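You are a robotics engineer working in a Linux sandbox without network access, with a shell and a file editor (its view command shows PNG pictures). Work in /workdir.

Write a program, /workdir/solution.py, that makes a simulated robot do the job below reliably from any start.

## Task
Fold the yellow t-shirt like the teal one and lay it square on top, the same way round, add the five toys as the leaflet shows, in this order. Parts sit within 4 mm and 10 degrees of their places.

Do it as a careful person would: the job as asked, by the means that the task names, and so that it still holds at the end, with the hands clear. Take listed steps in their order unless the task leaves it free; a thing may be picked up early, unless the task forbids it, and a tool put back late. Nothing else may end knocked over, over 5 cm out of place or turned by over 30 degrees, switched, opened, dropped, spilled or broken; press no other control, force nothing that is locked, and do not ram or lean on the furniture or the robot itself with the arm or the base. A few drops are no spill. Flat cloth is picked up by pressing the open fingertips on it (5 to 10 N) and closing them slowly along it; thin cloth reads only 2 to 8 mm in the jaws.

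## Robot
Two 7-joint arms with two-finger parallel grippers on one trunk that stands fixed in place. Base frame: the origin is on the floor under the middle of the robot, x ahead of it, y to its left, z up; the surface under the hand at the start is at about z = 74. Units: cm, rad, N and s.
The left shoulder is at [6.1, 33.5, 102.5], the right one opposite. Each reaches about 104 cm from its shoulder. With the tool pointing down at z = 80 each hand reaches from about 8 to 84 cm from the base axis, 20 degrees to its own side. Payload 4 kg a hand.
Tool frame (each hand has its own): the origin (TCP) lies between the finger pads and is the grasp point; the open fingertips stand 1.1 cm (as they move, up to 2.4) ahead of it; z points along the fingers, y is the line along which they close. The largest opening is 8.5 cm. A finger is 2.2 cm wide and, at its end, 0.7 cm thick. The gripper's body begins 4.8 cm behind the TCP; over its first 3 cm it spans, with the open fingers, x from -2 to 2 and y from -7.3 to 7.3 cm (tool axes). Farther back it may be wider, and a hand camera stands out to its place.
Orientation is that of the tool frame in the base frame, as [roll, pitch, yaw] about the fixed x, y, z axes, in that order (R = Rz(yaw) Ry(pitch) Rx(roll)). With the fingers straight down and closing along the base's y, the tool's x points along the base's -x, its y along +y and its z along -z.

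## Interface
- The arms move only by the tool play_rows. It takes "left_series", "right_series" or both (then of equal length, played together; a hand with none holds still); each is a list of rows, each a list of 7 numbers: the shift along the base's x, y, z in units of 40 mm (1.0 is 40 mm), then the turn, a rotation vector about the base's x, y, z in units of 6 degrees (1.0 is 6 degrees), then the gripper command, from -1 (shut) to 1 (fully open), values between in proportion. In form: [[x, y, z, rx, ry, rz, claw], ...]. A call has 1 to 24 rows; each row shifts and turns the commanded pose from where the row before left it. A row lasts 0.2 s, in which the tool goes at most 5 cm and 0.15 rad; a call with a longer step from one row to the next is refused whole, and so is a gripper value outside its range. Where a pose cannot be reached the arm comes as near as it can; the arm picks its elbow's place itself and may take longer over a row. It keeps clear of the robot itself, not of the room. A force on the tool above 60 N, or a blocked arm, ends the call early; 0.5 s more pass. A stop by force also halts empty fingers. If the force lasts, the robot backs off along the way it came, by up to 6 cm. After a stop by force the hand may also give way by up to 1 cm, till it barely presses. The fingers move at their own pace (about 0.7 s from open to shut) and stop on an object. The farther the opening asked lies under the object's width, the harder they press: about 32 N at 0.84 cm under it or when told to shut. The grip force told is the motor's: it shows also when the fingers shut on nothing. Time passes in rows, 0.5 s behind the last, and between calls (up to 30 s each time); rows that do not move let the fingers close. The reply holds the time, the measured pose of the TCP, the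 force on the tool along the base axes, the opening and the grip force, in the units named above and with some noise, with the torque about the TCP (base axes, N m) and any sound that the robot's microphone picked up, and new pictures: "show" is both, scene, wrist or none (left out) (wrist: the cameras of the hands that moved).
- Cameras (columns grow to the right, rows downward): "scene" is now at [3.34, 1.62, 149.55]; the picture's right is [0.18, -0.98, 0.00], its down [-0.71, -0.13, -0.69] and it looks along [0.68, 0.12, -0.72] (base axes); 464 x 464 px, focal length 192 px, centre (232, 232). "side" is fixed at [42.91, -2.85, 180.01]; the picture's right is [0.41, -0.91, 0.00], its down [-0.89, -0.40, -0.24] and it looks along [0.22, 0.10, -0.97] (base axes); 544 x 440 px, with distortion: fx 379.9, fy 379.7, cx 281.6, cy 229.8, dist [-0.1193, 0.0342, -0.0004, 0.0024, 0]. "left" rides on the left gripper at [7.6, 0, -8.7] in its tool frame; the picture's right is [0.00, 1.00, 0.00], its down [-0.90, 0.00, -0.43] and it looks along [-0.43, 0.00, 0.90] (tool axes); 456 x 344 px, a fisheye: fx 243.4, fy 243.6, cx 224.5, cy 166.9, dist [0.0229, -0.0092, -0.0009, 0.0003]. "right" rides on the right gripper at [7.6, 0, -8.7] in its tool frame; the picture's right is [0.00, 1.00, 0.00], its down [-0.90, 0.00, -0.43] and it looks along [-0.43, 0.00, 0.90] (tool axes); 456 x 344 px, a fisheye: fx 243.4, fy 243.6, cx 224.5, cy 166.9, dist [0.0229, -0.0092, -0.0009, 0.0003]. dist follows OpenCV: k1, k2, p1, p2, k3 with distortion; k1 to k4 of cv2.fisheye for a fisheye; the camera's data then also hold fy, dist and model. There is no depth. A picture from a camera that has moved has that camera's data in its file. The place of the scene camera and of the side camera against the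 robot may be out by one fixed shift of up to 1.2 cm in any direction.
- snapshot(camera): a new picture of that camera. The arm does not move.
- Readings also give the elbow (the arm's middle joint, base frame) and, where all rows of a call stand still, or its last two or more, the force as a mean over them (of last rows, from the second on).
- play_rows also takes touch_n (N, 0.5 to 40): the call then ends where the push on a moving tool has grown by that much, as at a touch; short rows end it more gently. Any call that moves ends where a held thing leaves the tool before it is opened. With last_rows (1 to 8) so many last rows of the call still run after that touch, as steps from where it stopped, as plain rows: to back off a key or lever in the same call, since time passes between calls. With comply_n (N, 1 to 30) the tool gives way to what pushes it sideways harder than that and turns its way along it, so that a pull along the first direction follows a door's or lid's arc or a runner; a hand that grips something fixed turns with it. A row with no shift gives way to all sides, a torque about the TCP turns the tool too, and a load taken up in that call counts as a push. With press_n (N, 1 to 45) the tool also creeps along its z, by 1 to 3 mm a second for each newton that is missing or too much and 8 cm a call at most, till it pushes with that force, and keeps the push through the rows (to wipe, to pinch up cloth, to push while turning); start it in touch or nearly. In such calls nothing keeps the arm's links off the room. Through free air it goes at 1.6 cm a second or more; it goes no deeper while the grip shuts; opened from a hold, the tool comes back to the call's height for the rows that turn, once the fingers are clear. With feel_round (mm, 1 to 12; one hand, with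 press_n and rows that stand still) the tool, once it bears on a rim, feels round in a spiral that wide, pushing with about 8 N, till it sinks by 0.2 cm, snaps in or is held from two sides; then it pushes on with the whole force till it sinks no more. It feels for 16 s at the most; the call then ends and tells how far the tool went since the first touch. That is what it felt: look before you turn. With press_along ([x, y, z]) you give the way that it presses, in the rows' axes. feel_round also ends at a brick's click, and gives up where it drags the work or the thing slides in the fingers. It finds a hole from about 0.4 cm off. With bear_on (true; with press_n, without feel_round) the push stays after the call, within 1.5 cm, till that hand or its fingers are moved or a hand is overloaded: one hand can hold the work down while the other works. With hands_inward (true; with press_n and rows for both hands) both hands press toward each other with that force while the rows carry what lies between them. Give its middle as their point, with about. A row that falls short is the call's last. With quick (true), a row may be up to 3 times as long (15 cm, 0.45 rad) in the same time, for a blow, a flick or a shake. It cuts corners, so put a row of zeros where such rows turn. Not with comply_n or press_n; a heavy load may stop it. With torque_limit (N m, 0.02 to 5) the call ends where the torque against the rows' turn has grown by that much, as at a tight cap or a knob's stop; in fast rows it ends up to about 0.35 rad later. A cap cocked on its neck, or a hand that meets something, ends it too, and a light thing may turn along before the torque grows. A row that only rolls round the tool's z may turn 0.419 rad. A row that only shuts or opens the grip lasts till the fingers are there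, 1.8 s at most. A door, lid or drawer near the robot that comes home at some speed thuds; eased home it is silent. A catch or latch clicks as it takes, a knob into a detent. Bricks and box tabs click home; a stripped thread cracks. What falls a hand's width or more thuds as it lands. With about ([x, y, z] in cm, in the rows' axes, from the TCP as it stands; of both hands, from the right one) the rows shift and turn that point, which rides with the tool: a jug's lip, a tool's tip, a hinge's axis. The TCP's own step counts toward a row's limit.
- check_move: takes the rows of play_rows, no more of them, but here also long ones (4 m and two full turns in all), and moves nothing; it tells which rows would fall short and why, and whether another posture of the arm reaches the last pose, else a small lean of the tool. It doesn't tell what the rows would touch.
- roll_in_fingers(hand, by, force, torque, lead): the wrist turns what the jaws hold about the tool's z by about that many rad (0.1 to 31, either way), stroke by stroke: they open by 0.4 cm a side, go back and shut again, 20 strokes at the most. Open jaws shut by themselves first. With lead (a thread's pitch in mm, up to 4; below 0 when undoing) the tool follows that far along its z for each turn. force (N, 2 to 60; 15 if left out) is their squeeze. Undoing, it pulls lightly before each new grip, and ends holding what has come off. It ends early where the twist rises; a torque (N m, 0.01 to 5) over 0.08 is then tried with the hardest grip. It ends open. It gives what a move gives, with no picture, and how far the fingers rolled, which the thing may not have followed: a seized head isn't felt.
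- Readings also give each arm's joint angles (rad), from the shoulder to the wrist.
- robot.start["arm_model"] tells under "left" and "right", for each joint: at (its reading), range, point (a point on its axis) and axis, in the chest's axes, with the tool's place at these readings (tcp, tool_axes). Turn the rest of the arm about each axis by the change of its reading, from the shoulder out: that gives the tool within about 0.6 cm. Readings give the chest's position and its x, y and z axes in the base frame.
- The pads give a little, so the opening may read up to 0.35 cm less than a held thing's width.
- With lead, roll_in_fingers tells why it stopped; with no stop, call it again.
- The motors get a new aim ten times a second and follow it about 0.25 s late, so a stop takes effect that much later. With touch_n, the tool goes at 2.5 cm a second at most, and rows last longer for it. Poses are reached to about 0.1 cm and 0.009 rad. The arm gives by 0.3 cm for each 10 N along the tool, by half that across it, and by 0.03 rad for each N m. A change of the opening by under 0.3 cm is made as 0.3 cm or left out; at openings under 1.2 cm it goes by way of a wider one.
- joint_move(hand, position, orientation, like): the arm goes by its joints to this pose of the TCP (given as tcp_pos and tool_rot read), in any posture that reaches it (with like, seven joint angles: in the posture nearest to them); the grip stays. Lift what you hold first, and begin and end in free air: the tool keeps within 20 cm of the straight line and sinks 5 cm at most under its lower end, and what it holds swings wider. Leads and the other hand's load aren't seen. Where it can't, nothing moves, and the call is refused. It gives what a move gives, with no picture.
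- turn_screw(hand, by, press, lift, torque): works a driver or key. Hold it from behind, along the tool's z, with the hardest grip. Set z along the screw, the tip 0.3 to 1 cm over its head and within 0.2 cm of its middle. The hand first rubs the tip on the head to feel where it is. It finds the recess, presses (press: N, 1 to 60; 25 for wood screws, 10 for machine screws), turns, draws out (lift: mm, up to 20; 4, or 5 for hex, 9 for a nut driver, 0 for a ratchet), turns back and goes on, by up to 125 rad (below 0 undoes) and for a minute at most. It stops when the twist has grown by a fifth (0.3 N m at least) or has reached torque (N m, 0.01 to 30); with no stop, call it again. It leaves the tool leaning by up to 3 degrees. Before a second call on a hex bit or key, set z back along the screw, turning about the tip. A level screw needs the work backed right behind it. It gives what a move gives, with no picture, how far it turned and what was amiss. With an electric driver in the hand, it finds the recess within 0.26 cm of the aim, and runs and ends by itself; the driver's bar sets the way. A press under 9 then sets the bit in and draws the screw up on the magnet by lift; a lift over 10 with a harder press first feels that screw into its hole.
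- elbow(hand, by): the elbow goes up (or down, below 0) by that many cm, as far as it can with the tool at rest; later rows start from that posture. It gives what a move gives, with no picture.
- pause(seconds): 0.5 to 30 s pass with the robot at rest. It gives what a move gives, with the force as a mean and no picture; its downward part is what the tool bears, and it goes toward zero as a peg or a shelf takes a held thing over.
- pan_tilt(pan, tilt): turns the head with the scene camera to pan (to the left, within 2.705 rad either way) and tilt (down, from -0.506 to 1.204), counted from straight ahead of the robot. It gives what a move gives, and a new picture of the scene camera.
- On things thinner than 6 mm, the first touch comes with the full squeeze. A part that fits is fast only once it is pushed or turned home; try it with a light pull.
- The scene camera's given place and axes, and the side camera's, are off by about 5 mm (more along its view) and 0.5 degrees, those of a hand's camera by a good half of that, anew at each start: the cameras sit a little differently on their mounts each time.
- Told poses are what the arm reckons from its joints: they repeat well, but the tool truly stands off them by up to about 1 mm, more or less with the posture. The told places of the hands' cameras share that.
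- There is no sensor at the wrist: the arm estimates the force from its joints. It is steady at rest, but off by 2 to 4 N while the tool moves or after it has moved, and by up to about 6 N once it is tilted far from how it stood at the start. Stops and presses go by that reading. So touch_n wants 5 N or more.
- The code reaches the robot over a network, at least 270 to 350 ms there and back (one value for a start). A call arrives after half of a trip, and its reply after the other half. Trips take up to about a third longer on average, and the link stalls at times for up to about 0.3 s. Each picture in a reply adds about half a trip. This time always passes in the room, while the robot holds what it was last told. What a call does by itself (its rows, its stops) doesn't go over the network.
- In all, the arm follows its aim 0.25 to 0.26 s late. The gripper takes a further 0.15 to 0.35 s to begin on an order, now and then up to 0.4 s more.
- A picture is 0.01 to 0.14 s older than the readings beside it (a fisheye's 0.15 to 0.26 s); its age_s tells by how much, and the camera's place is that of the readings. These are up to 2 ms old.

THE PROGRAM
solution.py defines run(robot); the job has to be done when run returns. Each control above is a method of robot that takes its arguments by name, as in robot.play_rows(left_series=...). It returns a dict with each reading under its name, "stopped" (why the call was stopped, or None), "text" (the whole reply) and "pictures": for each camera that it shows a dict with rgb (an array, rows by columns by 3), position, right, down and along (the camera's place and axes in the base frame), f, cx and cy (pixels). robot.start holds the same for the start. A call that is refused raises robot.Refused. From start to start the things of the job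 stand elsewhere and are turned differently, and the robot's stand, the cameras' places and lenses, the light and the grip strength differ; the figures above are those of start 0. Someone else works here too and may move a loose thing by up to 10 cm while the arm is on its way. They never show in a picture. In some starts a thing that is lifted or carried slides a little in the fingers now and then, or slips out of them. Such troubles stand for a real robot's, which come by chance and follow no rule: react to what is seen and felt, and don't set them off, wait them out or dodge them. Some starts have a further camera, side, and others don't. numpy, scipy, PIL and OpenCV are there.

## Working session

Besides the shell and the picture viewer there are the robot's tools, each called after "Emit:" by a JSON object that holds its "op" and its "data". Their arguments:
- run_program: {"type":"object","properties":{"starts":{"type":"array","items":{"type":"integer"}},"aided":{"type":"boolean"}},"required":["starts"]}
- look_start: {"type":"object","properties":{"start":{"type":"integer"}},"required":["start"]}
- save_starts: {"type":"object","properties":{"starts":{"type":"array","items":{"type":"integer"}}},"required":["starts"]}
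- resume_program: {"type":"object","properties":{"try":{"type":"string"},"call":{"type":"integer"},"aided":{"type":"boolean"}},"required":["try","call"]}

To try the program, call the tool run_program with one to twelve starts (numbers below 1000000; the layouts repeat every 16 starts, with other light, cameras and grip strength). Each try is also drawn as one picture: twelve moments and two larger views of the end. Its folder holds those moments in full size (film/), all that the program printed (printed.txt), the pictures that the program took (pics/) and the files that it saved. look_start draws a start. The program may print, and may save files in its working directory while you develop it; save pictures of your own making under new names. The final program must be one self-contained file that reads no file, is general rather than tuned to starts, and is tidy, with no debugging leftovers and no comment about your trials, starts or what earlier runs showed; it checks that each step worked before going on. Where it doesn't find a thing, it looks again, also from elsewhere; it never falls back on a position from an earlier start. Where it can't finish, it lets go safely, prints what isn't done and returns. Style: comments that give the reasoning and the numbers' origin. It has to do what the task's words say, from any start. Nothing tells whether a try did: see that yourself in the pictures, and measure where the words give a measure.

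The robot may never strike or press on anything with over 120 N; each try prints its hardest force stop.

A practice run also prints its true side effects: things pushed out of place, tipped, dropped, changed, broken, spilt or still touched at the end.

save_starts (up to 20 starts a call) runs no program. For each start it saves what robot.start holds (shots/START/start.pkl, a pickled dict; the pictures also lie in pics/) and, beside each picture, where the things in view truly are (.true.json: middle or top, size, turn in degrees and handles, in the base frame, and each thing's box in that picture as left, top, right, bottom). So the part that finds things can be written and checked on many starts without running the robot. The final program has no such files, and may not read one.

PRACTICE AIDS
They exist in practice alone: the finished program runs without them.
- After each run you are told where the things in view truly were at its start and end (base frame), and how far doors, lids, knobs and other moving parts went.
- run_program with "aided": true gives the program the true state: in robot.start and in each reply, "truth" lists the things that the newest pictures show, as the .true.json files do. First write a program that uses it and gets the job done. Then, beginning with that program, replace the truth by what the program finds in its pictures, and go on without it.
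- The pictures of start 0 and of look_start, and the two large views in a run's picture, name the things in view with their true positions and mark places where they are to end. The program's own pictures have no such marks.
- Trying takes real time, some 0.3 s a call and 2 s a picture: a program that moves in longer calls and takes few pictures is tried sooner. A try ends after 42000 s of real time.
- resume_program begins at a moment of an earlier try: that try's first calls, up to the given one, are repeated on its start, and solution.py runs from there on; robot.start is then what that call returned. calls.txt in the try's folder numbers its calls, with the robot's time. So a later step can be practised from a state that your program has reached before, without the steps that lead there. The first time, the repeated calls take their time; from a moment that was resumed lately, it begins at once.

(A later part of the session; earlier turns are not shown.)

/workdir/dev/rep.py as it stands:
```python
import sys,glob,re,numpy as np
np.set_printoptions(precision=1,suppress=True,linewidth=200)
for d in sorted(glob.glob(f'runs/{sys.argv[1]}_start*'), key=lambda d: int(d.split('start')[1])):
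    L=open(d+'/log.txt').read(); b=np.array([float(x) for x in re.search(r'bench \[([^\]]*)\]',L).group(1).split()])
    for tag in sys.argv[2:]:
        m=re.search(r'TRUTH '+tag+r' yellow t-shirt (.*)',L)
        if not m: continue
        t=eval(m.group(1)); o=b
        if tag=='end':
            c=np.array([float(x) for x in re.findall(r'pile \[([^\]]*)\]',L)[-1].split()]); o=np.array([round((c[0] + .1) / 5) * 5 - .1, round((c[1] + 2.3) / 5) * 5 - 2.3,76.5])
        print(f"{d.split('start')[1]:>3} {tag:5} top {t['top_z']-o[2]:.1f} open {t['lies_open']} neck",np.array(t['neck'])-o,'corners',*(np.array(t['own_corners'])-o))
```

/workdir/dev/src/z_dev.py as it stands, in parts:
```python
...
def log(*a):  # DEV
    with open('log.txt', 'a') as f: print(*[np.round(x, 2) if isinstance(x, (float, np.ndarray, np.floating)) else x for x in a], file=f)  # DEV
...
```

Emit:
{"op": "run_program", "data": {"starts": [0,1,2,3,5,6,7,8,10,11,12,14], "aided": true}}

```text
start 0: the program ran to its end; ended at 176 s after 62 calls; force stops 0; side effects: none; picture: runs/011_start0/film.png
truly, at the start (base frame, cm): yellow t-shirt middle [77.9, 41.2, 74.2], its own corners (two of the hem, then the upper outer ends) [[54.2, 25.4, 74.2], [55.4, 58.7, 74.2], [90.2, 66.0, 74.3], [88.5, 15.6, 74.3]], the middle of its top edge [98.1, 40.5, 74.2], 100% lying open; bubble bottle middle [62.8, -26.8, 78.6], turned 46.0 degrees; kaleidoscope middle [76.6, -32.7, 79.2], turned 96.0 degrees; dough tub middle [51.0, -34.8, 77.3], turned 103.0 degrees; sidewalk chalk middle [72.3, -27.2, 78.5], turned -17.0 degrees; bead tube middle [64.9, -35.9, 77.9], turned -39.0 degrees; folded teal t-shirt middle [64.9, -2.3, 75.4], turned -90.0 degrees; gift tray middle [65.0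, -5.5, 75.8], turned -90.0 degrees
truly, at the end (base frame, cm): yellow t-shirt middle [64.1, -1.7, 77.7], its own corners (two of the hem, then the upper outer ends) [[74.6, 2.2, 77.4], [72.6, -3.6, 78.8], [68.7, 1.9, 77.4], [70.2, -5.7, 78.6]], the middle of its top edge [75.0, -1.9, 77.8], 28% lying open; bubble bottle middle [62.8, -26.8, 78.6], turned 46.0 degrees; kaleidoscope middle [76.6, -32.7, 79.2], turned 96.0 degrees; dough tub middle [51.0, -34.8, 77.3], turned 103.0 degrees; sidewalk chalk middle [72.3, -27.2, 78.5], turned -17.0 degrees; bead tube middle [64.9, -35.9, 77.9], turned -39.0 degrees; folded teal t-shirt middle [64.9, -2.3, 75.4], turned -90.0 degrees; gift tray middle [65.0, -5.5, 75.8], turned -90.0 degrees; gift tray leaflet middle [97.6, -9.5, 87.3], turned -102.0 degrees

start 1: the program ran to its end; ended at 176 s after 64 calls; force stops 0; side effects: none; picture: runs/011_start1/film.png
truly, at the start (base frame, cm): yellow t-shirt middle [68.3, 42.2, 74.2], its own corners (two of the hem, then the upper outer ends) [[48.4, 21.8, 74.2], [42.6, 54.6, 74.2], [75.2, 69.1, 74.3], [84.0, 19.4, 74.3]], the middle of its top edge [88.3, 45.8, 74.2], 100% lying open; bubble bottle middle [49.7, -26.0, 78.6], turned -110.0 degrees; kaleidoscope middle [56.4, -28.3, 79.2], turned 142.0 degrees; dough tub middle [55.9, -39.9, 77.3], turned -31.0 degrees; sidewalk chalk middle [44.0, -27.5, 78.5], turned -125.0 degrees; bead tube middle [39.0, -38.1, 77.9], turned -78.0 degrees; folded teal t-shirt middle [54.9, -2.3, 75.4], turned -90.0 degrees; gift tray middle [55.0, -5.5, 75.8], turned -90.0 degrees
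truly, at the end (base frame, cm): yellow t-shirt middle [53.4, -2.0, 78.0], its own corners (two of the hem, then the upper outer ends) [[59.7, 1.2, 78.3], [62.0, -2.8, 77.4], [57.1, -0.7, 77.0], [59.2, -6.7, 78.8]], the middle of its top edge [64.9, -2.4, 76.6], 27% lying open; bubble bottle middle [49.7, -26.0, 78.6], turned -110.0 degrees; kaleidoscope middle [56.4, -28.3, 79.2], turned 142.0 degrees; dough tub middle [55.9, -39.9, 77.3], turned -31.0 degrees; sidewalk chalk middle [44.0, -27.5, 78.5], turned -125.0 degrees; bead tube middle [39.0, -38.1, 77.9], turned -78.0 degrees; folded teal t-shirt middle [54.9, -2.3, 75.4], turned -90.0 degrees; gift tray middle [55.0, -5.5, 75.8], turned -90.0 degrees

start 2: the program ran to its end; ended at 188 s after 63 calls; force stops 0; side effects: none; picture: runs/011_start2/film.png
truly, at the start (base frame, cm): yellow t-shirt middle [70.1, 43.5, 74.2], its own corners (two of the hem, then the upper outer ends) [[45.9, 28.3, 74.2], [48.0, 61.5, 74.2], [83.1, 68.0, 74.3], [80.0, 17.6, 74.3]], the middle of its top edge [90.3, 42.2, 74.2], 100% lying open; bubble bottle middle [67.3, -29.6, 78.6], turned 159.0 degrees; kaleidoscope middle [72.1, -36.3, 79.2], turned 60.0 degrees; dough tub middle [47.2, -28.9, 77.3], turned 53.0 degrees; sidewalk chalk middle [64.6, -41.2, 78.5], turned 164.0 degrees; bead tube middle [45.0, -38.3, 77.9], turned -122.0 degrees; folded teal t-shirt middle [59.9, -2.3, 75.4], turned -90.0 degrees; gift tray middle [60.0, -5.5, 75.8], turned -90.0 degrees
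truly, at the end (base frame, cm): yellow t-shirt middle [58.8, -2.4, 77.9], its own corners (two of the hem, then the upper outer ends) [[66.1, -2.9, 77.5], [65.7, -11.9, 77.4], [63.0, -0.8, 77.4], [65.7, -7.0, 77.3]], the middle of its top edge [70.4, -3.1, 76.6], 29% lying open; bubble bottle middle [67.3, -29.6, 78.6], turned 159.0 degrees; kaleidoscope middle [72.1, -36.3, 79.2], turned 60.0 degrees; dough tub middle [47.2, -28.9, 77.3], turned 53.0 degrees; sidewalk chalk middle [64.6, -41.2, 78.5], turned 164.0 degrees; bead tube middle [45.0, -38.3, 77.9], turned -122.0 degrees; folded teal t-shirt middle [59.9, -2.3, 75.4], turned -90.0 degrees; gift tray middle [60.0, -5.5, 75.8], turned -90.0 degrees; gift tray leaflet middle [90.9, -13.1, 87.3], turned -76.0 degrees

start 3: the program ran to its end; ended at 193 s after 68 calls; force stops 0; side effects: none; picture: runs/011_start3/film.png
truly, at the start (base frame, cm): yellow t-shirt middle [67.3, 39.9, 74.2], its own corners (two of the hem, then the upper outer ends) [[45.5, 21.4, 74.2], [42.9, 54.6, 74.2], [76.8, 65.9, 74.3], [80.7, 15.6, 74.3]], the middle of its top edge [87.5, 41.5, 74.2], 100% lying open; bubble bottle middle [60.3, -37.1, 78.6], turned 83.0 degrees; kaleidoscope middle [53.8, -25.4, 79.2], turned -126.0 degrees; dough tub middle [47.9, -36.4, 77.3], turned -126.0 degrees; sidewalk chalk middle [60.3, -25.9, 78.5], turned -13.0 degrees; bead tube middle [43.6, -27.5, 77.9], turned -107.0 degrees; folded teal t-shirt middle [54.9, -2.3, 75.4], turned -90.0 degrees; smoke stack middle [74.0, -64.5, 75.5], turned -90.0 degrees; gift tray middle [55.0, -5.5, 75.8], turned -90.0 degrees; engine boiler middle [67.0, -71.8, 76.7], turned -84.0 degrees; engine cab middle [75.0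, -72.5, 76.3], turned -98.0 degrees
truly, at the end (base frame, cm): yellow t-shirt middle [53.3, -4.2, 78.0], its own corners (two of the hem, then the upper outer ends) [[60.2, -1.6, 76.7], [58.7, -9.4, 76.7], [60.8, -4.9, 76.8], [59.0, -6.7, 79.0]], the middle of its top edge [65.9, -2.8, 76.6], 31% lying open; bubble bottle middle [60.3, -37.1, 78.6], turned 83.0 degrees; kaleidoscope middle [53.8, -25.4, 79.2], turned -126.0 degrees; dough tub middle [47.9, -36.4, 77.3], turned -126.0 degrees; sidewalk chalk middle [60.3, -25.9, 78.5], turned -13.0 degrees; bead tube middle [43.6, -27.5, 77.9], turned -107.0 degrees; folded teal t-shirt middle [54.9, -2.3, 75.4], turned -90.0 degrees; gift tray middle [55.0, -5.5, 75.8], turned -90.0 degrees

start 5: the program ran to its end; ended at 163 s after 61 calls; force stops 0; side effects: none; picture: runs/011_start5/film.png
truly, at the start (base frame, cm): yellow t-shirt middle [72.8, 36.1, 74.2], its own corners (two of the hem, then the upper outer ends) [[50.2, 18.8, 74.2], [49.1, 52.0, 74.2], [83.5, 61.7, 74.3], [85.1, 11.3, 74.3]], the middle of its top edge [93.1, 36.8, 74.2], 100% lying open; bubble bottle middle [75.5, -45.8, 78.6], turned 70.0 degrees; kaleidoscope middle [46.2, -46.8, 79.2], turned 7.0 degrees; dough tub middle [58.5, -46.2, 77.3], turned 87.0 degrees; sidewalk chalk middle [54.5, -39.2, 78.5], turned -77.0 degrees; bead tube middle [73.0, -38.0, 77.9], turned 54.0 degrees; folded teal t-shirt middle [59.9, -12.3, 75.4], turned -90.0 degrees; gift tray middle [60.0, -15.5, 75.8], turned -90.0 degrees
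truly, at the end (base frame, cm): yellow t-shirt middle [58.7, -13.0, 77.9], its own corners (two of the hem, then the upper outer ends) [[65.9, -11.6, 77.7], [68.1, -19.3, 78.1], [62.6, -11.6, 78.3], [64.1, -18.0, 78.8]], the middle of its top edge [69.1, -13.3, 76.6], 27% lying open; bubble bottle middle [75.5, -45.8, 78.6], turned 70.0 degrees; kaleidoscope middle [46.2, -46.8, 79.2], turned 7.0 degrees; dough tub middle [58.5, -46.2, 77.3], turned 87.0 degrees; sidewalk chalk middle [54.5, -39.2, 78.5], turned -77.0 degrees; bead tube middle [73.0, -38.0, 77.9], turned 54.0 degrees; folded teal t-shirt middle [59.9, -12.3, 75.4], turned -90.0 degrees; gift tray middle [60.0, -15.5, 75.8], turned -90.0 degrees; gift tray leaflet middle [90.3, -21.0, 87.3], turned -92.0 degrees

start 6: the program ran to its end; ended at 177 s after 61 calls; force stops 0; side effects: none; picture: runs/011_start6/film.png
truly, at the start (base frame, cm): yellow t-shirt middle [72.9, 40.0, 74.2], its own corners (two of the hem, then the upper outer ends) [[53.6, 19.0, 74.2], [46.9, 51.6, 74.2], [79.0, 67.0, 74.3], [89.2, 17.5, 74.3]], the middle of its top edge [92.7, 44.0, 74.2], 100% lying open; bubble bottle middle [69.4, -32.5, 78.6], turned -29.0 degrees; kaleidoscope middle [54.0, -36.0, 79.2], turned 122.0 degrees; dough tub middle [45.6, -32.4, 77.3], turned -59.0 degrees; sidewalk chalk middle [61.5, -30.1, 78.5], turned -133.0 degrees; bead tube middle [66.4, -40.9, 77.9], turned -54.0 degrees; gift tray middle [60.0, -10.5, 75.8], turned -90.0 degrees; folded teal t-shirt middle [59.9, -7.3, 75.4], turned -90.0 degrees; gift tray leaflet middle [89.8, -19.9, 87.3], turned -84.0 degrees
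truly, at the end (base frame, cm): yellow t-shirt middle [58.0, -7.0, 77.8], its own corners (two of the hem, then the upper outer ends) [[65.8, -4.1, 77.3], [67.4, -9.7, 78.4], [62.4, -4.2, 77.9], [64.6, -10.9, 78.8]], the middle of its top edge [69.0, -7.1, 76.6], 28% lying open; bubble bottle middle [69.4, -32.5, 78.6], turned -29.0 degrees; kaleidoscope middle [54.0, -36.0, 79.2], turned 122.0 degrees; dough tub middle [45.6, -32.4, 77.3], turned -59.0 degrees; sidewalk chalk middle [61.5, -30.1, 78.5], turned -133.0 degrees; bead tube middle [66.4, -40.9, 77.9], turned -54.0 degrees; folded teal t-shirt middle [59.9, -7.3, 75.4], turned -90.0 degrees; gift tray middle [60.0, -10.5, 75.8], turned -90.0 degrees; gift tray leaflet middle [89.8, -19.9, 87.3], turned -84.0 degrees

start 7: the program ran to its end; ended at 167 s after 61 calls; force stops 0; side effects: none; picture: runs/011_start7/film.png
truly, at the start (base frame, cm): yellow t-shirt middle [67.6, 33.2, 74.2], its own corners (two of the hem, then the upper outer ends) [[45.0, 15.9, 74.2], [44.0, 49.2, 74.2], [78.3, 58.8, 74.3], [79.8, 8.4, 74.3]], the middle of its top edge [87.9, 33.9, 74.2], 100% lying open; bubble bottle middle [54.6, -42.5, 78.6], turned 127.0 degrees; kaleidoscope middle [58.4, -35.6, 79.2], turned 28.0 degrees; dough tub middle [60.9, -50.2, 77.3], turned -94.0 degrees; sidewalk chalk middle [44.7, -46.5, 78.5], turned -154.0 degrees; bead tube middle [77.0, -47.9, 77.9], turned -77.0 degrees; folded teal t-shirt middle [59.9, -12.3, 75.4], turned -90.0 degrees; gift tray middle [60.0, -15.5, 75.8], turned -90.0 degrees; smoke stack middle [79.0, -74.5, 75.5], turned -90.0 degrees
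truly, at the end (base frame, cm): yellow t-shirt middle [58.5, -13.1, 78.3], its own corners (two of the hem, then the upper outer ends) [[65.7, -11.1, 78.0], [67.3, -19.4, 78.0], [62.0, -10.0, 77.8], [64.7, -17.5, 79.1]], the middle of its top edge [69.0, -13.4, 76.6], 26% lying open; bubble bottle middle [54.6, -42.5, 78.6], turned 127.0 degrees; kaleidoscope middle [58.4, -35.6, 79.2], turned 28.0 degrees; dough tub middle [60.9, -50.2, 77.3], turned -94.0 degrees; sidewalk chalk middle [44.7, -46.5, 78.5], turned -154.0 degrees; bead tube middle [77.0, -47.9, 77.9], turned -77.0 degrees; folded teal t-shirt middle [59.9, -12.3, 75.4], turned -90.0 degrees; gift tray middle [60.0, -15.5, 75.8], turned -90.0 degrees

start 8: the program ran to its end; ended at 160 s after 61 calls; force stops 0; side effects: none; picture: runs/011_start8/film.png
truly, at the start (base frame, cm): yellow t-shirt middle [66.7, 29.1, 74.2], its own corners (two of the hem, then the upper outer ends) [[42.9, 13.4, 74.2], [44.3, 46.7, 74.2], [79.2, 53.8, 74.3], [77.1, 3.4, 74.3]], the middle of its top edge [87.0, 28.3, 74.2], 100% lying open; bubble bottle middle [53.3, -46.8, 78.6], turned 110.0 degrees; kaleidoscope middle [63.5, -40.4, 79.2], turned -35.0 degrees; dough tub middle [65.3, -48.2, 77.3], turned 132.0 degrees; sidewalk chalk middle [65.1, -34.8, 78.5], turned 180.0 degrees; bead tube middle [46.2, -48.8, 77.9], turned 55.0 degrees; folded teal t-shirt middle [59.9, -12.3, 75.4], turned -90.0 degrees; gift tray middle [60.0, -15.5, 75.8], turned -90.0 degrees; smoke stack middle [79.0, -74.5, 75.5], turned -90.0 degrees; engine boiler middle [72.0, -81.8, 76.7], turned -84.0 degrees
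truly, at the end (base frame, cm): yellow t-shirt middle [58.6, -11.9, 78.0], its own corners (two of the hem, then the upper outer ends) [[64.7, -10.6, 78.0], [67.9, -15.5, 77.0], [63.5, -10.6, 77.9], [64.8, -16.4, 78.8]], the middle of its top edge [69.9, -11.4, 76.6], 27% lying open; bubble bottle middle [53.3, -46.8, 78.6], turned 110.0 degrees; kaleidoscope middle [63.5, -40.4, 79.2], turned -35.0 degrees; dough tub middle [65.3, -48.2, 77.3], turned 132.0 degrees; sidewalk chalk middle [65.1, -34.8, 78.5], turned 180.0 degrees; bead tube middle [46.2, -48.8, 77.9], turned 55.0 degrees; folded teal t-shirt middle [59.9, -12.3, 75.4], turned -90.0 degrees; gift tray middle [60.0, -15.5, 75.8], turned -90.0 degrees

start 10: the program crashed; ended at 115 s after 40 calls; force stops 0; side effects: none; picture: runs/011_start10/film.png
truly, at the start (base frame, cm): yellow t-shirt middle [65.6, 34.9, 74.2], its own corners (two of the hem, then the upper outer ends) [[44.0, 16.2, 74.2], [41.1, 49.4, 74.2], [74.8, 61.0, 74.3], [79.2, 10.7, 74.3]], the middle of its top edge [85.8, 36.6, 74.2], 100% lying open; bubble bottle middle [43.9, -43.9, 78.6], turned 7.0 degrees; kaleidoscope middle [59.9, -39.1, 79.2], turned -76.0 degrees; dough tub middle [69.2, -39.3, 77.3], turned -31.0 degrees; sidewalk chalk middle [49.1, -33.2, 78.5], turned -129.0 degrees; bead tube middle [55.1, -31.6, 77.9], turned -43.0 degrees; smoke stack middle [74.0, -69.5, 75.5], turned -90.0 degrees; engine boiler middle [67.0, -76.8, 76.7], turned -84.0 degrees; folded teal t-shirt middle [54.9, -7.3, 75.4], turned -90.0 degrees; engine cab middle [75.0, -77.5, 76.3], turned -98.0 degrees; gift tray middle [55.0, -10.5, 75.8], turned -90.0 degrees
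truly, at the end (base frame, cm): yellow t-shirt middle [68.9, 21.7, 74.7], its own corners (two of the hem, then the upper outer ends) [[46.9, 24.2, 74.6], [45.5, 18.5, 74.2], [79.6, 28.1, 74.1], [81.2, 16.6, 74.5]], the middle of its top edge [88.5, 22.1, 74.2], 52% lying open; bubble bottle middle [43.9, -43.9, 78.6], turned 7.0 degrees; kaleidoscope middle [59.9, -39.1, 79.2], turned -76.0 degrees; dough tub middle [69.2, -39.3, 77.3], turned -31.0 degrees; sidewalk chalk middle [49.1, -33.2, 78.5], turned -129.0 degrees; bead tube middle [55.1, -31.6, 77.9], turned -43.0 degrees; folded teal t-shirt middle [54.9, -7.3, 75.4], turned -90.0 degrees; gift tray middle [55.0, -10.5, 75.8], turned -90.0 degrees
Traceback (most recent call last):
  File "solution.py", line 623, in run
    pile = fold(arms)
  File "solution.py", line 596, in fold
    return drape(arms, bench, pile)
  File "solution.py", line 545, in drape
    pile = look_at_pile(arms, pile)
  File "solution.py", line 525, in look_at_pile
    arms.swing('right', arms.viewpoint('right', pile(*shift, PILE_TOP), 34, heading=20, lean=28))
    ~~~~~~~~~~^^^^^^^^^^^^^^^^^^^^^^^^^^^^^^^^^^^^^^^^^^^^^^^^^^^^^^^^^^^^^^^^^^^^^^^^^^^^^^^^^^^
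  File "solution.py", line 272, in swing
    self.now = self.robot.joint_move(hand=hand, position=(goal.at - goal.turn @ self.point).tolist(), like=POSTURE[hand],
               ~~~~~~~~~~~~~~~~~~~~~^^^^^^^^^^^^^^^^^^^^^^^^^^^^^^^^^^^^^^^^^^^^^^^^^^^^^^^^^^^^^^^^^^^^^^^^^^^^^^^^^^^^^
Refused: it found no way there; nothing moved

start 11: the program ran to its end; ended at 168 s after 61 calls; force stops 0; side effects: none; picture: runs/011_start11/film.png
truly, at the start (base frame, cm): yellow t-shirt middle [75.4, 28.4, 74.2], its own corners (two of the hem, then the upper outer ends) [[51.4, 13.0, 74.2], [53.1, 46.2, 74.2], [88.2, 53.0, 74.3], [85.6, 2.6, 74.3]], the middle of its top edge [95.7, 27.3, 74.2], 100% lying open; bubble bottle middle [51.1, -45.7, 78.6], turned -57.0 degrees; kaleidoscope middle [71.0, -46.6, 79.2], turned 56.0 degrees; dough tub middle [60.4, -43.6, 77.3], turned -53.0 degrees; sidewalk chalk middle [50.8, -52.1, 78.5], turned -1.0 degrees; bead tube middle [67.7, -55.6, 77.9], turned 83.0 degrees; folded teal t-shirt middle [64.9, -17.3, 75.4], turned -90.0 degrees; gift tray middle [65.0, -20.5, 75.8], turned -90.0 degrees
truly, at the end (base frame, cm): yellow t-shirt middle [64.0, -18.0, 78.0], its own corners (two of the hem, then the upper outer ends) [[71.0, -17.2, 77.7], [72.0, -21.9, 76.9], [68.3, -13.6, 78.6], [72.0, -22.0, 77.9]], the middle of its top edge [75.4, -17.8, 76.6], 28% lying open; bubble bottle middle [51.1, -45.7, 78.6], turned -57.0 degrees; kaleidoscope middle [71.0, -46.6, 79.2], turned 56.0 degrees; dough tub middle [60.4, -43.6, 77.3], turned -53.0 degrees; sidewalk chalk middle [50.8, -52.1, 78.5], turned -1.0 degrees; bead tube middle [67.7, -55.6, 77.9], turned 83.0 degrees; folded teal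 t-shirt middle [64.9, -17.3, 75.4], turned -90.0 degrees; gift tray middle [65.0, -20.5, 75.8], turned -90.0 degrees

start 12: the program ran to its end; ended at 170 s after 62 calls; force stops 0; side effects: none; picture: runs/011_start12/film.png
truly, at the start (base frame, cm): yellow t-shirt middle [56.4, 43.8, 74.2], its own corners (two of the hem, then the upper outer ends) [[32.2, 28.7, 74.2], [34.4, 61.9, 74.2], [69.5, 68.2, 74.3], [66.2, 17.9, 74.3]], the middle of its top edge [76.6, 42.4, 74.2], 100% lying open; bubble bottle middle [36.9, -30.4, 78.6], turned 52.0 degrees; kaleidoscope middle [43.7, -30.7, 79.2], turned -13.0 degrees; dough tub middle [63.3, -26.4, 77.3], turned -156.0 degrees; sidewalk chalk middle [59.1, -33.3, 78.5], turned 97.0 degrees; bead tube middle [53.4, -26.1, 77.9], turned -117.0 degrees; folded teal t-shirt middle [49.9, -2.3, 75.4], turned -90.0 degrees; gift tray middle [50.0, -5.5, 75.8], turned -90.0 degrees
truly, at the end (base frame, cm): yellow t-shirt middle [47.7, -2.5, 77.9], its own corners (two of the hem, then the upper outer ends) [[57.0, 1.7, 77.1], [59.4, -5.4, 77.0], [51.4, 2.0, 77.8], [52.8, -7.2, 78.4]], the middle of its top edge [58.6, -3.1, 77.3], 25% lying open; bubble bottle middle [36.9, -30.4, 78.6], turned 52.0 degrees; kaleidoscope middle [43.7, -30.7, 79.2], turned -13.0 degrees; dough tub middle [63.3, -26.4, 77.3], turned -156.0 degrees; sidewalk chalk middle [59.1, -33.3, 78.5], turned 97.0 degrees; bead tube middle [53.4, -26.1, 77.9], turned -117.0 degrees; folded teal t-shirt middle [49.9, -2.3, 75.4], turned -90.0 degrees; gift tray middle [50.0, -5.5, 75.8], turned -90.0 degrees

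start 14: the program ran to its end; ended at 171 s after 61 calls; force stops 0; side effects: none; picture: runs/011_start14/film.png
truly, at the start (base frame, cm): yellow t-shirt middle [58.8, 33.3, 74.2], its own corners (two of the hem, then the upper outer ends) [[38.1, 13.7, 74.2], [33.6, 46.6, 74.2], [66.7, 59.9, 74.3], [73.6, 9.9, 74.3]], the middle of its top edge [78.9, 36.1, 74.2], 100% lying open; bubble bottle middle [58.5, -50.2, 78.6], turned -57.0 degrees; kaleidoscope middle [61.1, -36.0, 79.2], turned -2.0 degrees; dough tub middle [41.4, -36.5, 77.3], turned 140.0 degrees; sidewalk chalk middle [34.9, -37.6, 78.5], turned 15.0 degrees; bead tube middle [50.1, -44.8, 77.9], turned 120.0 degrees; folded teal t-shirt middle [49.9, -12.3, 75.4], turned -90.0 degrees; smoke stack middle [69.0, -74.5, 75.5], turned -90.0 degrees; gift tray middle [50.0, -15.5, 75.8], turned -90.0 degrees; engine boiler middle [62.0, -81.8, 76.7], turned -84.0 degrees; gift tray leaflet middle [82.6, -24.2, 87.3], turned -99.0 degrees; engine cab middle [70.0, -82.5, 76.3], turned -98.0 degrees
truly, at the end (base frame, cm): yellow t-shirt middle [49.2, -14.1, 78.2], its own corners (two of the hem, then the upper outer ends) [[55.1, -10.6, 76.9], [55.8, -18.5, 77.4], [58.7, -16.3, 76.6], [55.9, -15.0, 77.9]], the middle of its top edge [62.1, -11.9, 76.2], 30% lying open; bubble bottle middle [58.5, -50.2, 78.6], turned -57.0 degrees; kaleidoscope middle [61.1, -36.0, 79.2], turned -2.0 degrees; dough tub middle [41.4, -36.5, 77.3], turned 140.0 degrees; sidewalk chalk middle [34.9, -37.6, 78.5], turned 15.0 degrees; bead tube middle [50.1, -44.8, 77.9], turned 120.0 degrees; folded teal t-shirt middle [49.9, -12.3, 75.4], turned -90.0 degrees; gift tray middle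 [50.0, -15.5, 75.8], turned -90.0 degrees
```

```bash
cd /workdir; python dev/stage.py 011 end_right pile 6; python dev/stage.py 011 tuck_left table 6; python dev/stage.py 011 flip_left table 6; python dev/rep.py 011 end; grep -H -E "strip|short|stopped" runs/011_start*/log.txt | sed 's/runs.011_//; s/.log.txt//'
cat > dev/pin.sh <<'E'
for d in $(ls -d runs/$1_start* | sort -t t -k3 -n); do echo "${d##*start} $(grep -E '^(shut|apex|apex2|hang) ' $d/log.txt | uniq | awk '{printf "%s ", substr($1,1,1); for(i=1;i<=NF;i++) if($i ~ /\]$/) printf "%s ", $(i+1); printf "| "}') $(grep -E '^(heading|flipped)' $d/log.txt | tr '\n' ' ')"; done
E
bash dev/pin.sh 011; tail -2 runs/011_start10/joints.txt
```

```text
  0 end   top 3.1 open 0.28 neck [10.1  0.4  1.3] corners [9.7 4.5 0.9] [ 7.7 -1.3  2.3] [3.8 4.2 0.9] [ 5.3 -3.4  2.1]
  1 end   top 4.4 open 0.27 neck [10.  -0.1  0.1] corners [4.8 3.5 1.8] [ 7.1 -0.5  0.9] [2.2 1.6 0.5] [ 4.3 -4.4  2.3]
  2 end   top 3.9 open 0.29 neck [10.5 -0.8  0.1] corners [ 6.2 -0.6  1. ] [ 5.8 -9.6  0.9] [3.1 1.5 0.9] [ 5.8 -4.7  0.8]
  3 end   top 4.5 open 0.31 neck [11.  -0.5  0.1] corners [5.3 0.7 0.2] [ 3.8 -7.1  0.2] [ 5.9 -2.6  0.3] [ 4.1 -4.4  2.5]
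  5 end   top 4.0 open 0.27 neck [ 9.2 -1.   0.1] corners [6.  0.7 1.2] [ 8.2 -7.   1.6] [2.7 0.7 1.8] [ 4.2 -5.7  2.3]
  6 end   top 3.6 open 0.28 neck [9.1 0.2 0.1] corners [5.9 3.2 0.8] [ 7.5 -2.4  1.9] [2.5 3.1 1.4] [ 4.7 -3.6  2.3]
  7 end   top 4.2 open 0.26 neck [ 9.1 -1.1  0.1] corners [5.8 1.2 1.5] [ 7.4 -7.1  1.5] [2.1 2.3 1.3] [ 4.8 -5.2  2.6]
  8 end   top 3.8 open 0.27 neck [10.   0.9  0.1] corners [4.8 1.7 1.5] [ 8.  -3.2  0.5] [3.6 1.7 1.4] [ 4.9 -4.1  2.3]
 11 end   top 3.9 open 0.28 neck [10.5 -0.5  0.1] corners [6.1 0.1 1.2] [ 7.1 -4.6  0.4] [3.4 3.7 2.1] [ 7.1 -4.7  1.4]
 12 end   top 4.2 open 0.25 neck [ 8.7 -0.8  0.8] corners [7.1 4.  0.6] [ 9.5 -3.1  0.5] [1.5 4.3 1.3] [ 2.9 -4.9  1.9]
 14 end   top 5.4 open 0.3 neck [12.2  0.4 -0.3] corners [5.2 1.7 0.4] [ 5.9 -6.2  0.9] [ 8.8 -4.   0.1] [ 6.  -2.7  1.4]
start0:strip True [40.78  8.  ] off 0.6 yaw 1.07 width [17.2  16.8  17.2  17.2  17.02 17.2  17.4 ]
start1:strip True [41.6  7.6] off 0.72 yaw -0.28 width [17.6 17.4 17.4 17.4 17.2 17.2 17.4]
start10:strip True [40.91  8.  ] off 0.28 yaw 0.75 width [17.4 17.4 17.4 17.2 17.2 17.2 17.8]
start11:strip True [39.17  8.  ] off 1.66 yaw -0.18 width [18.   17.6  17.2  15.6  16.   16.8  17.37]
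start12:strip True [39.52  9.  ] off 0.21 yaw 0.64 width [16.2  16.48 16.   15.4  15.4  16.6  17.12]
start14:strip True [40.53  8.4 ] off 2.41 yaw -1.41 width [16.2  16.6  16.4  15.07 15.73 16.6  18.4 ]
start2:strip True [39.29  4.6 ] off -0.08 yaw -0.2 width [17.11 17.2  16.8  16.8  16.8  17.29 17.6 ]
start3:strip True [40.27  8.  ] off 1.47 yaw -0.71 width [17.8 17.6 16.8 17.  17.2 18.  18.8]
start5:strip True [40.33  6.6 ] off 1.16 yaw -1.85 width [17.13 17.27 17.47 17.6  17.47 17.8  18.4 ]
start6:strip True [40.26  8.2 ] off 0.81 yaw -0.15 width [17.26 17.2  17.2  17.   17.   17.   17.2 ]
start7:strip True [39.83  7.8 ] off 0.24 yaw -0.13 width [16.6 17.  17.2 16.8 16.8 16.8 17.2]
start8:  stopped stopped in row 11 (right hand): the held thing left the tool; the commanded pose is now the measured one
start8:  stopped stopped in row 11 (right hand): the held thing left the tool; the commanded pose is now the measured one
start8:strip True [40.56  9.2 ] off 1.47 yaw -0.39 width [17.32 17.2  16.6  15.6  15.8  16.8  17.6 ]
0 s 0.32 0.48 | a 0.32 0.48 | s 0.43 0.53 | a 0.43 0.29 | s 0.55 0.84 | h 0.53 0.76 |  flipped True [40.91  8.6 ] -0.7 [ 0.14 -1.23] heading 25 
1 s 0.44 0.36 | s 0.44 0.53 | a 0.36 0.48 | s 0.44 0.27 | a 0.44 0.27 | s 0.67 0.84 | h 0.61 0.76 |  flipped True [41.46  8.2 ] -0.2 [-1.4  -1.39] heading 25 
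2 s 0.19 0.26 | a 0.19 0.26 | s 0.58 0.64 | s 0.58 0.58 | a 0.35 0.29 | s 0.9 0.8 | h 0.77 0.7 |  flipped True [39.36  6.  ] -1.0 [-0.81 -2.61] heading 15 
3 s 0.31 0.35 | a 0.31 0.31 | s 0.43 0.16 | s 0.43 0.2 | a 0.43 0.23 | s 0.59 0.9 | s 0.59 0.82 | h 0.55 0.7 |  flipped True [40.08  8.2 ] -0.6 [-1.47 -1.12] heading 25 
5 s 0.35 0.6 | a 0.35 0.28 | s 0.33 0.25 | a 0.33 0.2 | s 0.72 0.72 | h 0.68 0.4 |  flipped True [40.29  7.6 ] -0.6 [ 0.14 -1.83] heading 15 
6 s 0.36 0.36 | a 0.33 0.33 | s 0.43 0.43 | a 0.4 0.36 | s 0.76 0.79 | h 0.69 0.73 |  flipped True [40.52  9.  ] 0.1 [-0.44 -1.3 ] heading 15 
7 s 0.32 0.35 | a 0.29 0.35 | s 0.48 0.32 | a 0.45 0.32 | s 0.8 0.67 | h 0.67 0.61 |  flipped True [39.86  8.2 ] -0.4 [ 0.21 -0.95] heading 15 
8 s 0.32 0.41 | a 0.29 0.29 | s 0.35 0.35 | a 0.35 0.23 | s 0.72 0.64 | h 0.64 0.61 |  flipped True [40.35  9.8 ] 0.6 [ 0.33 -1.  ] heading 15 
10 s 0.4 0.29 | a 0.29 0.29 | s 0.36 0.4 | a 0.32 0.4 |  flipped True [40.99  8.6 ] -0.0 [-0.46 -0.79] heading 15 
11 s 0.35 0.35 | a 0.35 0.35 | s 0.51 0.38 | a 0.51 0.35 | s 0.67 0.64 | h 0.64 0.61 |  flipped True [38.42  8.2 ] -0.6 [ 0.28 -0.67] heading 15 
12 s 0.25 0.35 | a 0.25 0.35 | s 0.53 0.25 | a 0.45 0.2 | s 0.75 0.88 | h 0.68 0.8 |  flipped True [39.5  9.8] -0.6 [-1.06 -0.62] heading 25 
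14 s 0.44 0.48 | a 0.41 0.41 | s 0.37 0.31 | a 0.37 0.24 | s 0.65 0.88 | h 0.41 0.65 |  flipped True [40.04  8.4 ] 0.2 [-0.64 -0.58] heading 15 
111.8 11 r [48.0, -3.0, 96.4] [-0.57, 0.74, -1.2, 2.09, 0.2, 0.11, 0.74] [29.0, -49.0, 134.0] [-0.3, 0.9, -1.2] 
114.4 9 l [62.6, 21.3, 105.0] [0.04, 0.39, -0.32, 1.48, 0.32, 0.9, -0.47] [22.0, 33.0, 141.0] [-1.4, -1.7, -0.2] 
```

View /workdir/view/end_right.png

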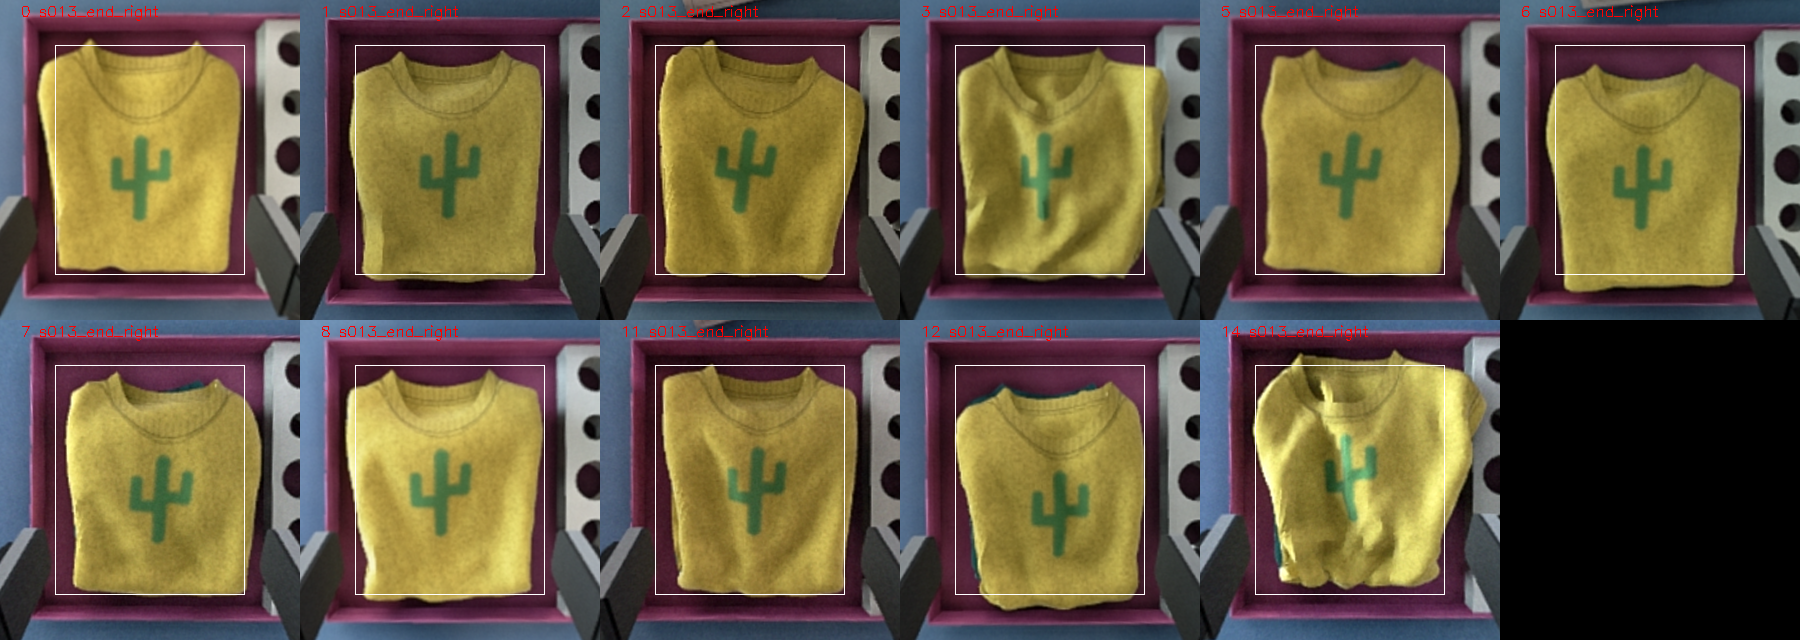

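View /workdir/view/tuck_left.png

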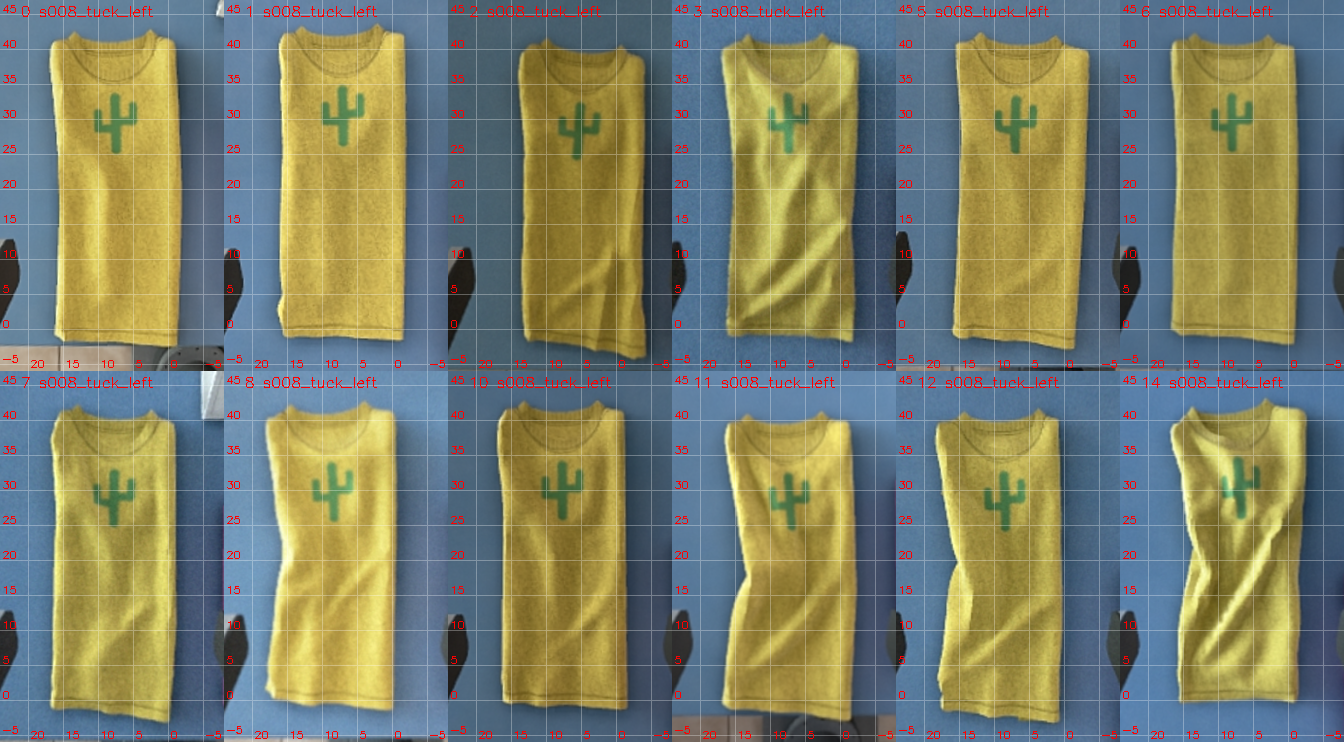

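View /workdir/view/flip_left.png

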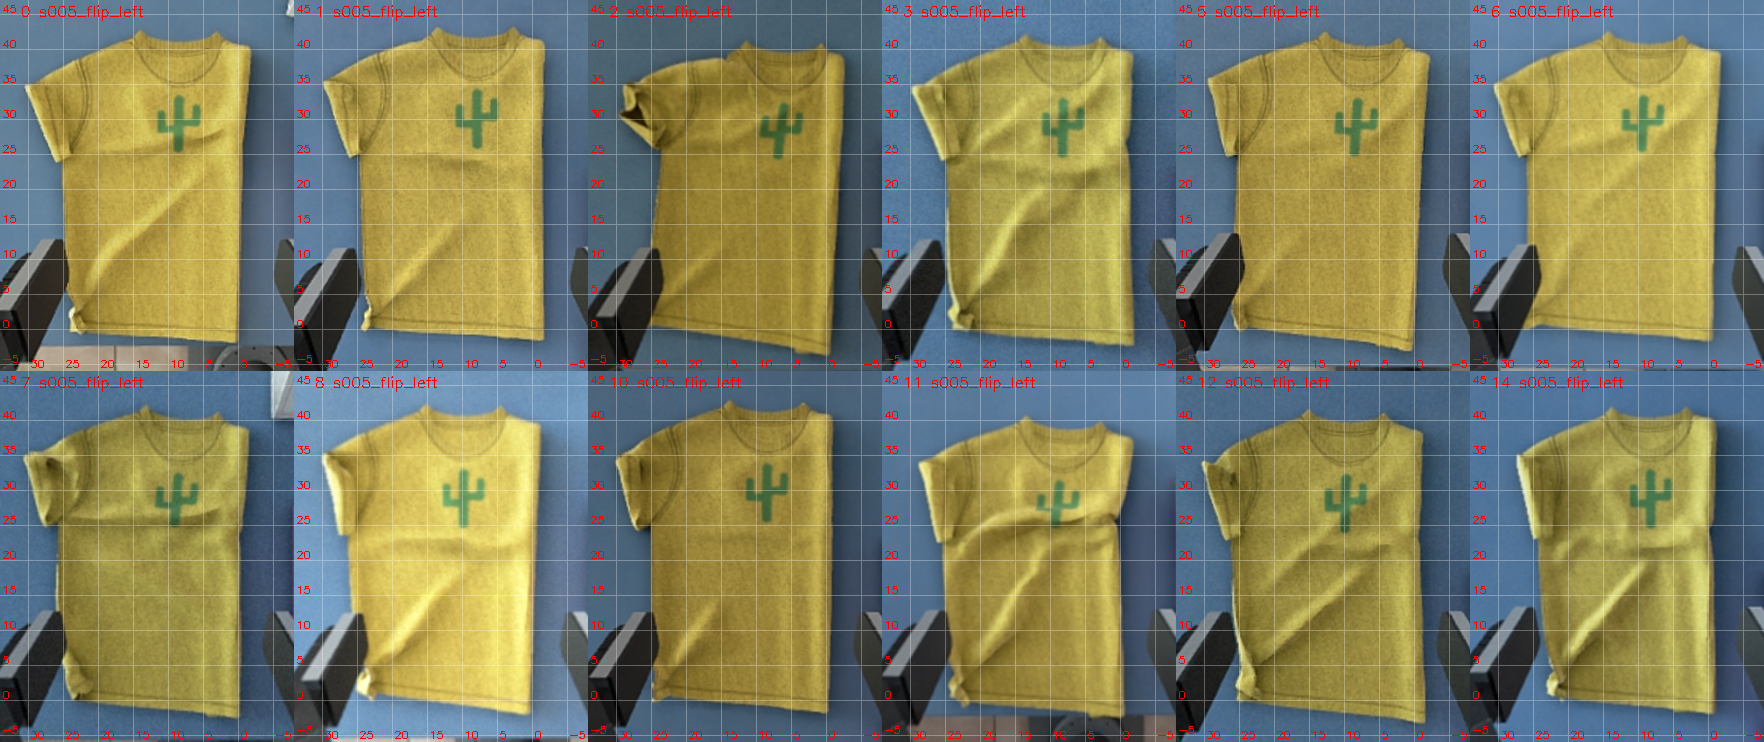

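```bash
cd /workdir && python dev/rep.py 011 flip tuck; ls runs/011_start14 runs/011_start14/film; grep -E "real=" runs/011_start14/log.txt | tail -1; cat dev/mont.py
```

```text
  0 flip  top 3.0 open 0.73 neck [40.8  8.8  0.2] corners [-0.  22.   1.9] [-1.4  7.4  0.2] [34.4 13.8  0.1] [34.2 27.   0.9]
  0 tuck  top 2.5 open 0.51 neck [40.7  8.1  0.2] corners [-1.1 10.2  0.2] [-2.   6.1  0.2] [31.1 14.5  0.1] [33.6  1.4  0.5]
  1 flip  top 2.5 open 0.73 neck [41.9  8.2  0.2] corners [ 0.9 23.5  2.1] [-0.8  5.2  0.2] [34.3 13.9  0.1] [35.1 26.4  1.2]
  1 tuck  top 2.8 open 0.51 neck [42.2  7.6  0.2] corners [ 0.2 11.   0.2] [-0.5  6.1  0.2] [33.8 13.9  0.1] [33.9  1.6  1.2]
  2 flip  top 3.0 open 0.75 neck [40.3  6.4  0.2] corners [ 0.9 26.   2.1] [-3.3  4.8  0.2] [31.5 13.9  0.1] [34.5 28.1  2. ]
  2 tuck  top 2.9 open 0.5 neck [40.2  5.1  0.2] corners [0.1 3.1 0.1] [-3.6 -2.8  0.2] [29.2 11.4  0.1] [35.1  0.1  0.5]
  3 flip  top 3.0 open 0.73 neck [40.6  8.1  0.2] corners [ 0.5 21.3  2.2] [-2.3  3.4  0.2] [32.7 13.3  0.1] [34.5 25.8  1.8]
  3 tuck  top 3.4 open 0.51 neck [40.9  7.8  0.2] corners [1.2 8.4 0.2] [-0.6  3.2  0.2] [32.6 11.7  0.1] [33.9  1.2  1. ]
  5 flip  top 2.8 open 0.76 neck [40.2  7.7  0.2] corners [-0.4 24.2  1.7] [-3.1  5.3  0.2] [32.2 13.2  0.1] [34.4 26.3  1.2]
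  5 tuck  top 2.6 open 0.52 neck [40.4  6.8  0.2] corners [-1.   8.2  0.2] [-2.8  3.1  0.2] [31.5 11.   0.1] [33.6  0.3  0.5]
  6 flip  top 2.1 open 0.79 neck [41.5  9.3  0.2] corners [ 0.3 26.2  1.7] [-1.5  4.   0.2] [33.7 12.4  0.1] [34.8 28.1  1.3]
  6 tuck  top 2.6 open 0.51 neck [41.4  8.3  0.2] corners [-0.1  9.4  0.2] [-1.7  4.7  0.2] [31.4 13.9  0.1] [34.7  2.   1. ]
  7 flip  top 2.5 open 0.75 neck [40.5  8.   0.2] corners [ 2.  20.4  1.3] [-2.6  4.2  0.2] [32.8 13.2  0.1] [34.5 27.6  2.4]
  7 tuck  top 2.8 open 0.5 neck [40.6  7.5  0.2] corners [ 0.6 10.9  0.2] [-2.7  4.2  0.2] [30.4 14.2  0.1] [34.   1.9  0.5]
  8 flip  top 3.4 open 0.74 neck [40.9  9.9  0.2] corners [ 0.1 22.7  1.7] [-2.1  5.   0.2] [33.2 12.6  0.1] [33.5 27.5  1.2]
  8 tuck  top 2.9 open 0.49 neck [41.2  9.2  0.2] corners [-0.4 12.1  0.6] [-1.4  5.8  0.2] [33.  14.5  0.1] [35.1  3.8  0.9]
 10 flip  top 3.1 open 0.76 neck [41.9  8.5  0.2] corners [ 0.8 23.9  2.8] [-1.3  5.8  0.2] [33.5 14.2  0.1] [34.9 27.4  1.9]
 10 tuck  top 2.6 open 0.52 neck [42.   7.9  0.2] corners [ 0.4 10.   0.6] [-1.   4.3  0.2] [33.1 13.9  0.1] [34.7  2.4  0.5]
 11 flip  top 3.5 open 0.7 neck [39.   7.9  0.2] corners [-0.5 22.   2.1] [-2.8  4.2  0.2] [33.2 13.3  0.1] [33.1 24.2  0.9]
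 11 tuck  top 4.2 open 0.5 neck [39.8  7.7  0.2] corners [-1.3  9.2  0.2] [-2.7  3.2  0.2] [30.4 13.   0.1] [33.8  0.9  0.8]
 12 flip  top 2.7 open 0.75 neck [39.7  9.4  0.2] corners [ 0.1 21.2  1.4] [-3.4  0.9  0.2] [31.  12.4  0.1] [32.2 25.9  2.6]
 12 tuck  top 3.8 open 0.48 neck [39.8  8.5  0.2] corners [-1.2 10.9  0.2] [-3.3  6.2  0.2] [30.5 16.6  0.1] [33.6  3.6  1.5]
 14 flip  top 3.2 open 0.69 neck [40.8  8.2  0.2] corners [ 0.3 20.4  1.8] [-1.9  4.7  0.2] [32.8 14.   0.1] [33.6 23.4  1. ]
 14 tuck  top 3.9 open 0.49 neck [41.5  8.1  0.2] corners [1.3 8.2 0.2] [1.2 5.5 0.2] [34.9 11.4  0.1] [34.4  1.5  0.5]
runs/011_start14:
calls.txt
film
film.png
joints.txt
log.txt
pics
printed.txt
s001_pile_right.pkl
s002_flat_left.pkl
s003_hover_left.pkl
s004_hover_right.pkl
s005_flip_left.pkl
s006_hover_left.pkl
s007_hover_right.pkl
s008_tuck_left.pkl
s009_pile_right.pkl
s010_hover_left.pkl
s011_hover_right.pkl
s012_over_scene.pkl
s013_end_right.pkl
s014_endC_left.pkl
solution.py

runs/011_start14/film:
00_0s.png
01_15s.png
02_30s.png
03_47s.png
04_58s.png
05_72s.png
06_97s.png
07_112s.png
08_124s.png
09_142s.png
10_151s.png
11_171s.png
laid t=156.1 real=2326 l [41.4 -9.9 78.6] 0.41 24.4 r [ 41.5 -16.   78.6] 0.65 20.0
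import sys,cv2,numpy as np
# usage: mont.py out cols scale rot180 files...
out,cols,sc,rot=sys.argv[1],int(sys.argv[2]),float(sys.argv[3]),int(sys.argv[4])
ims=[]
for f in sys.argv[5:]:
    if f.endswith('.pkl'):
        import pickle; im=pickle.load(open(f,'rb'))['pic']['rgb'][:,:,::-1].copy()
    else: im=cv2.imread(f)
    if rot: im=im[::-1,::-1].copy()
    im=cv2.resize(im,None,fx=sc,fy=sc,interpolation=cv2.INTER_CUBIC if sc>=1 else cv2.INTER_AREA)
    cv2.putText(im,f.split('/')[-1][:-4],(5,16),0,0.5,(0,0,255),1)
    ims.append(im)
H=max(i.shape[0] for i in ims);W=max(i.shape[1] for i in ims)
rows=(len(ims)+cols-1)//cols
o=np.zeros((rows*H,cols*W,3),np.uint8)
for k,i in enumerate(ims): o[k//cols*H:k//cols*H+i.shape[0],k%cols*W:k%cols*W+i.shape[1]]=i
cv2.imwrite(out,o)
```

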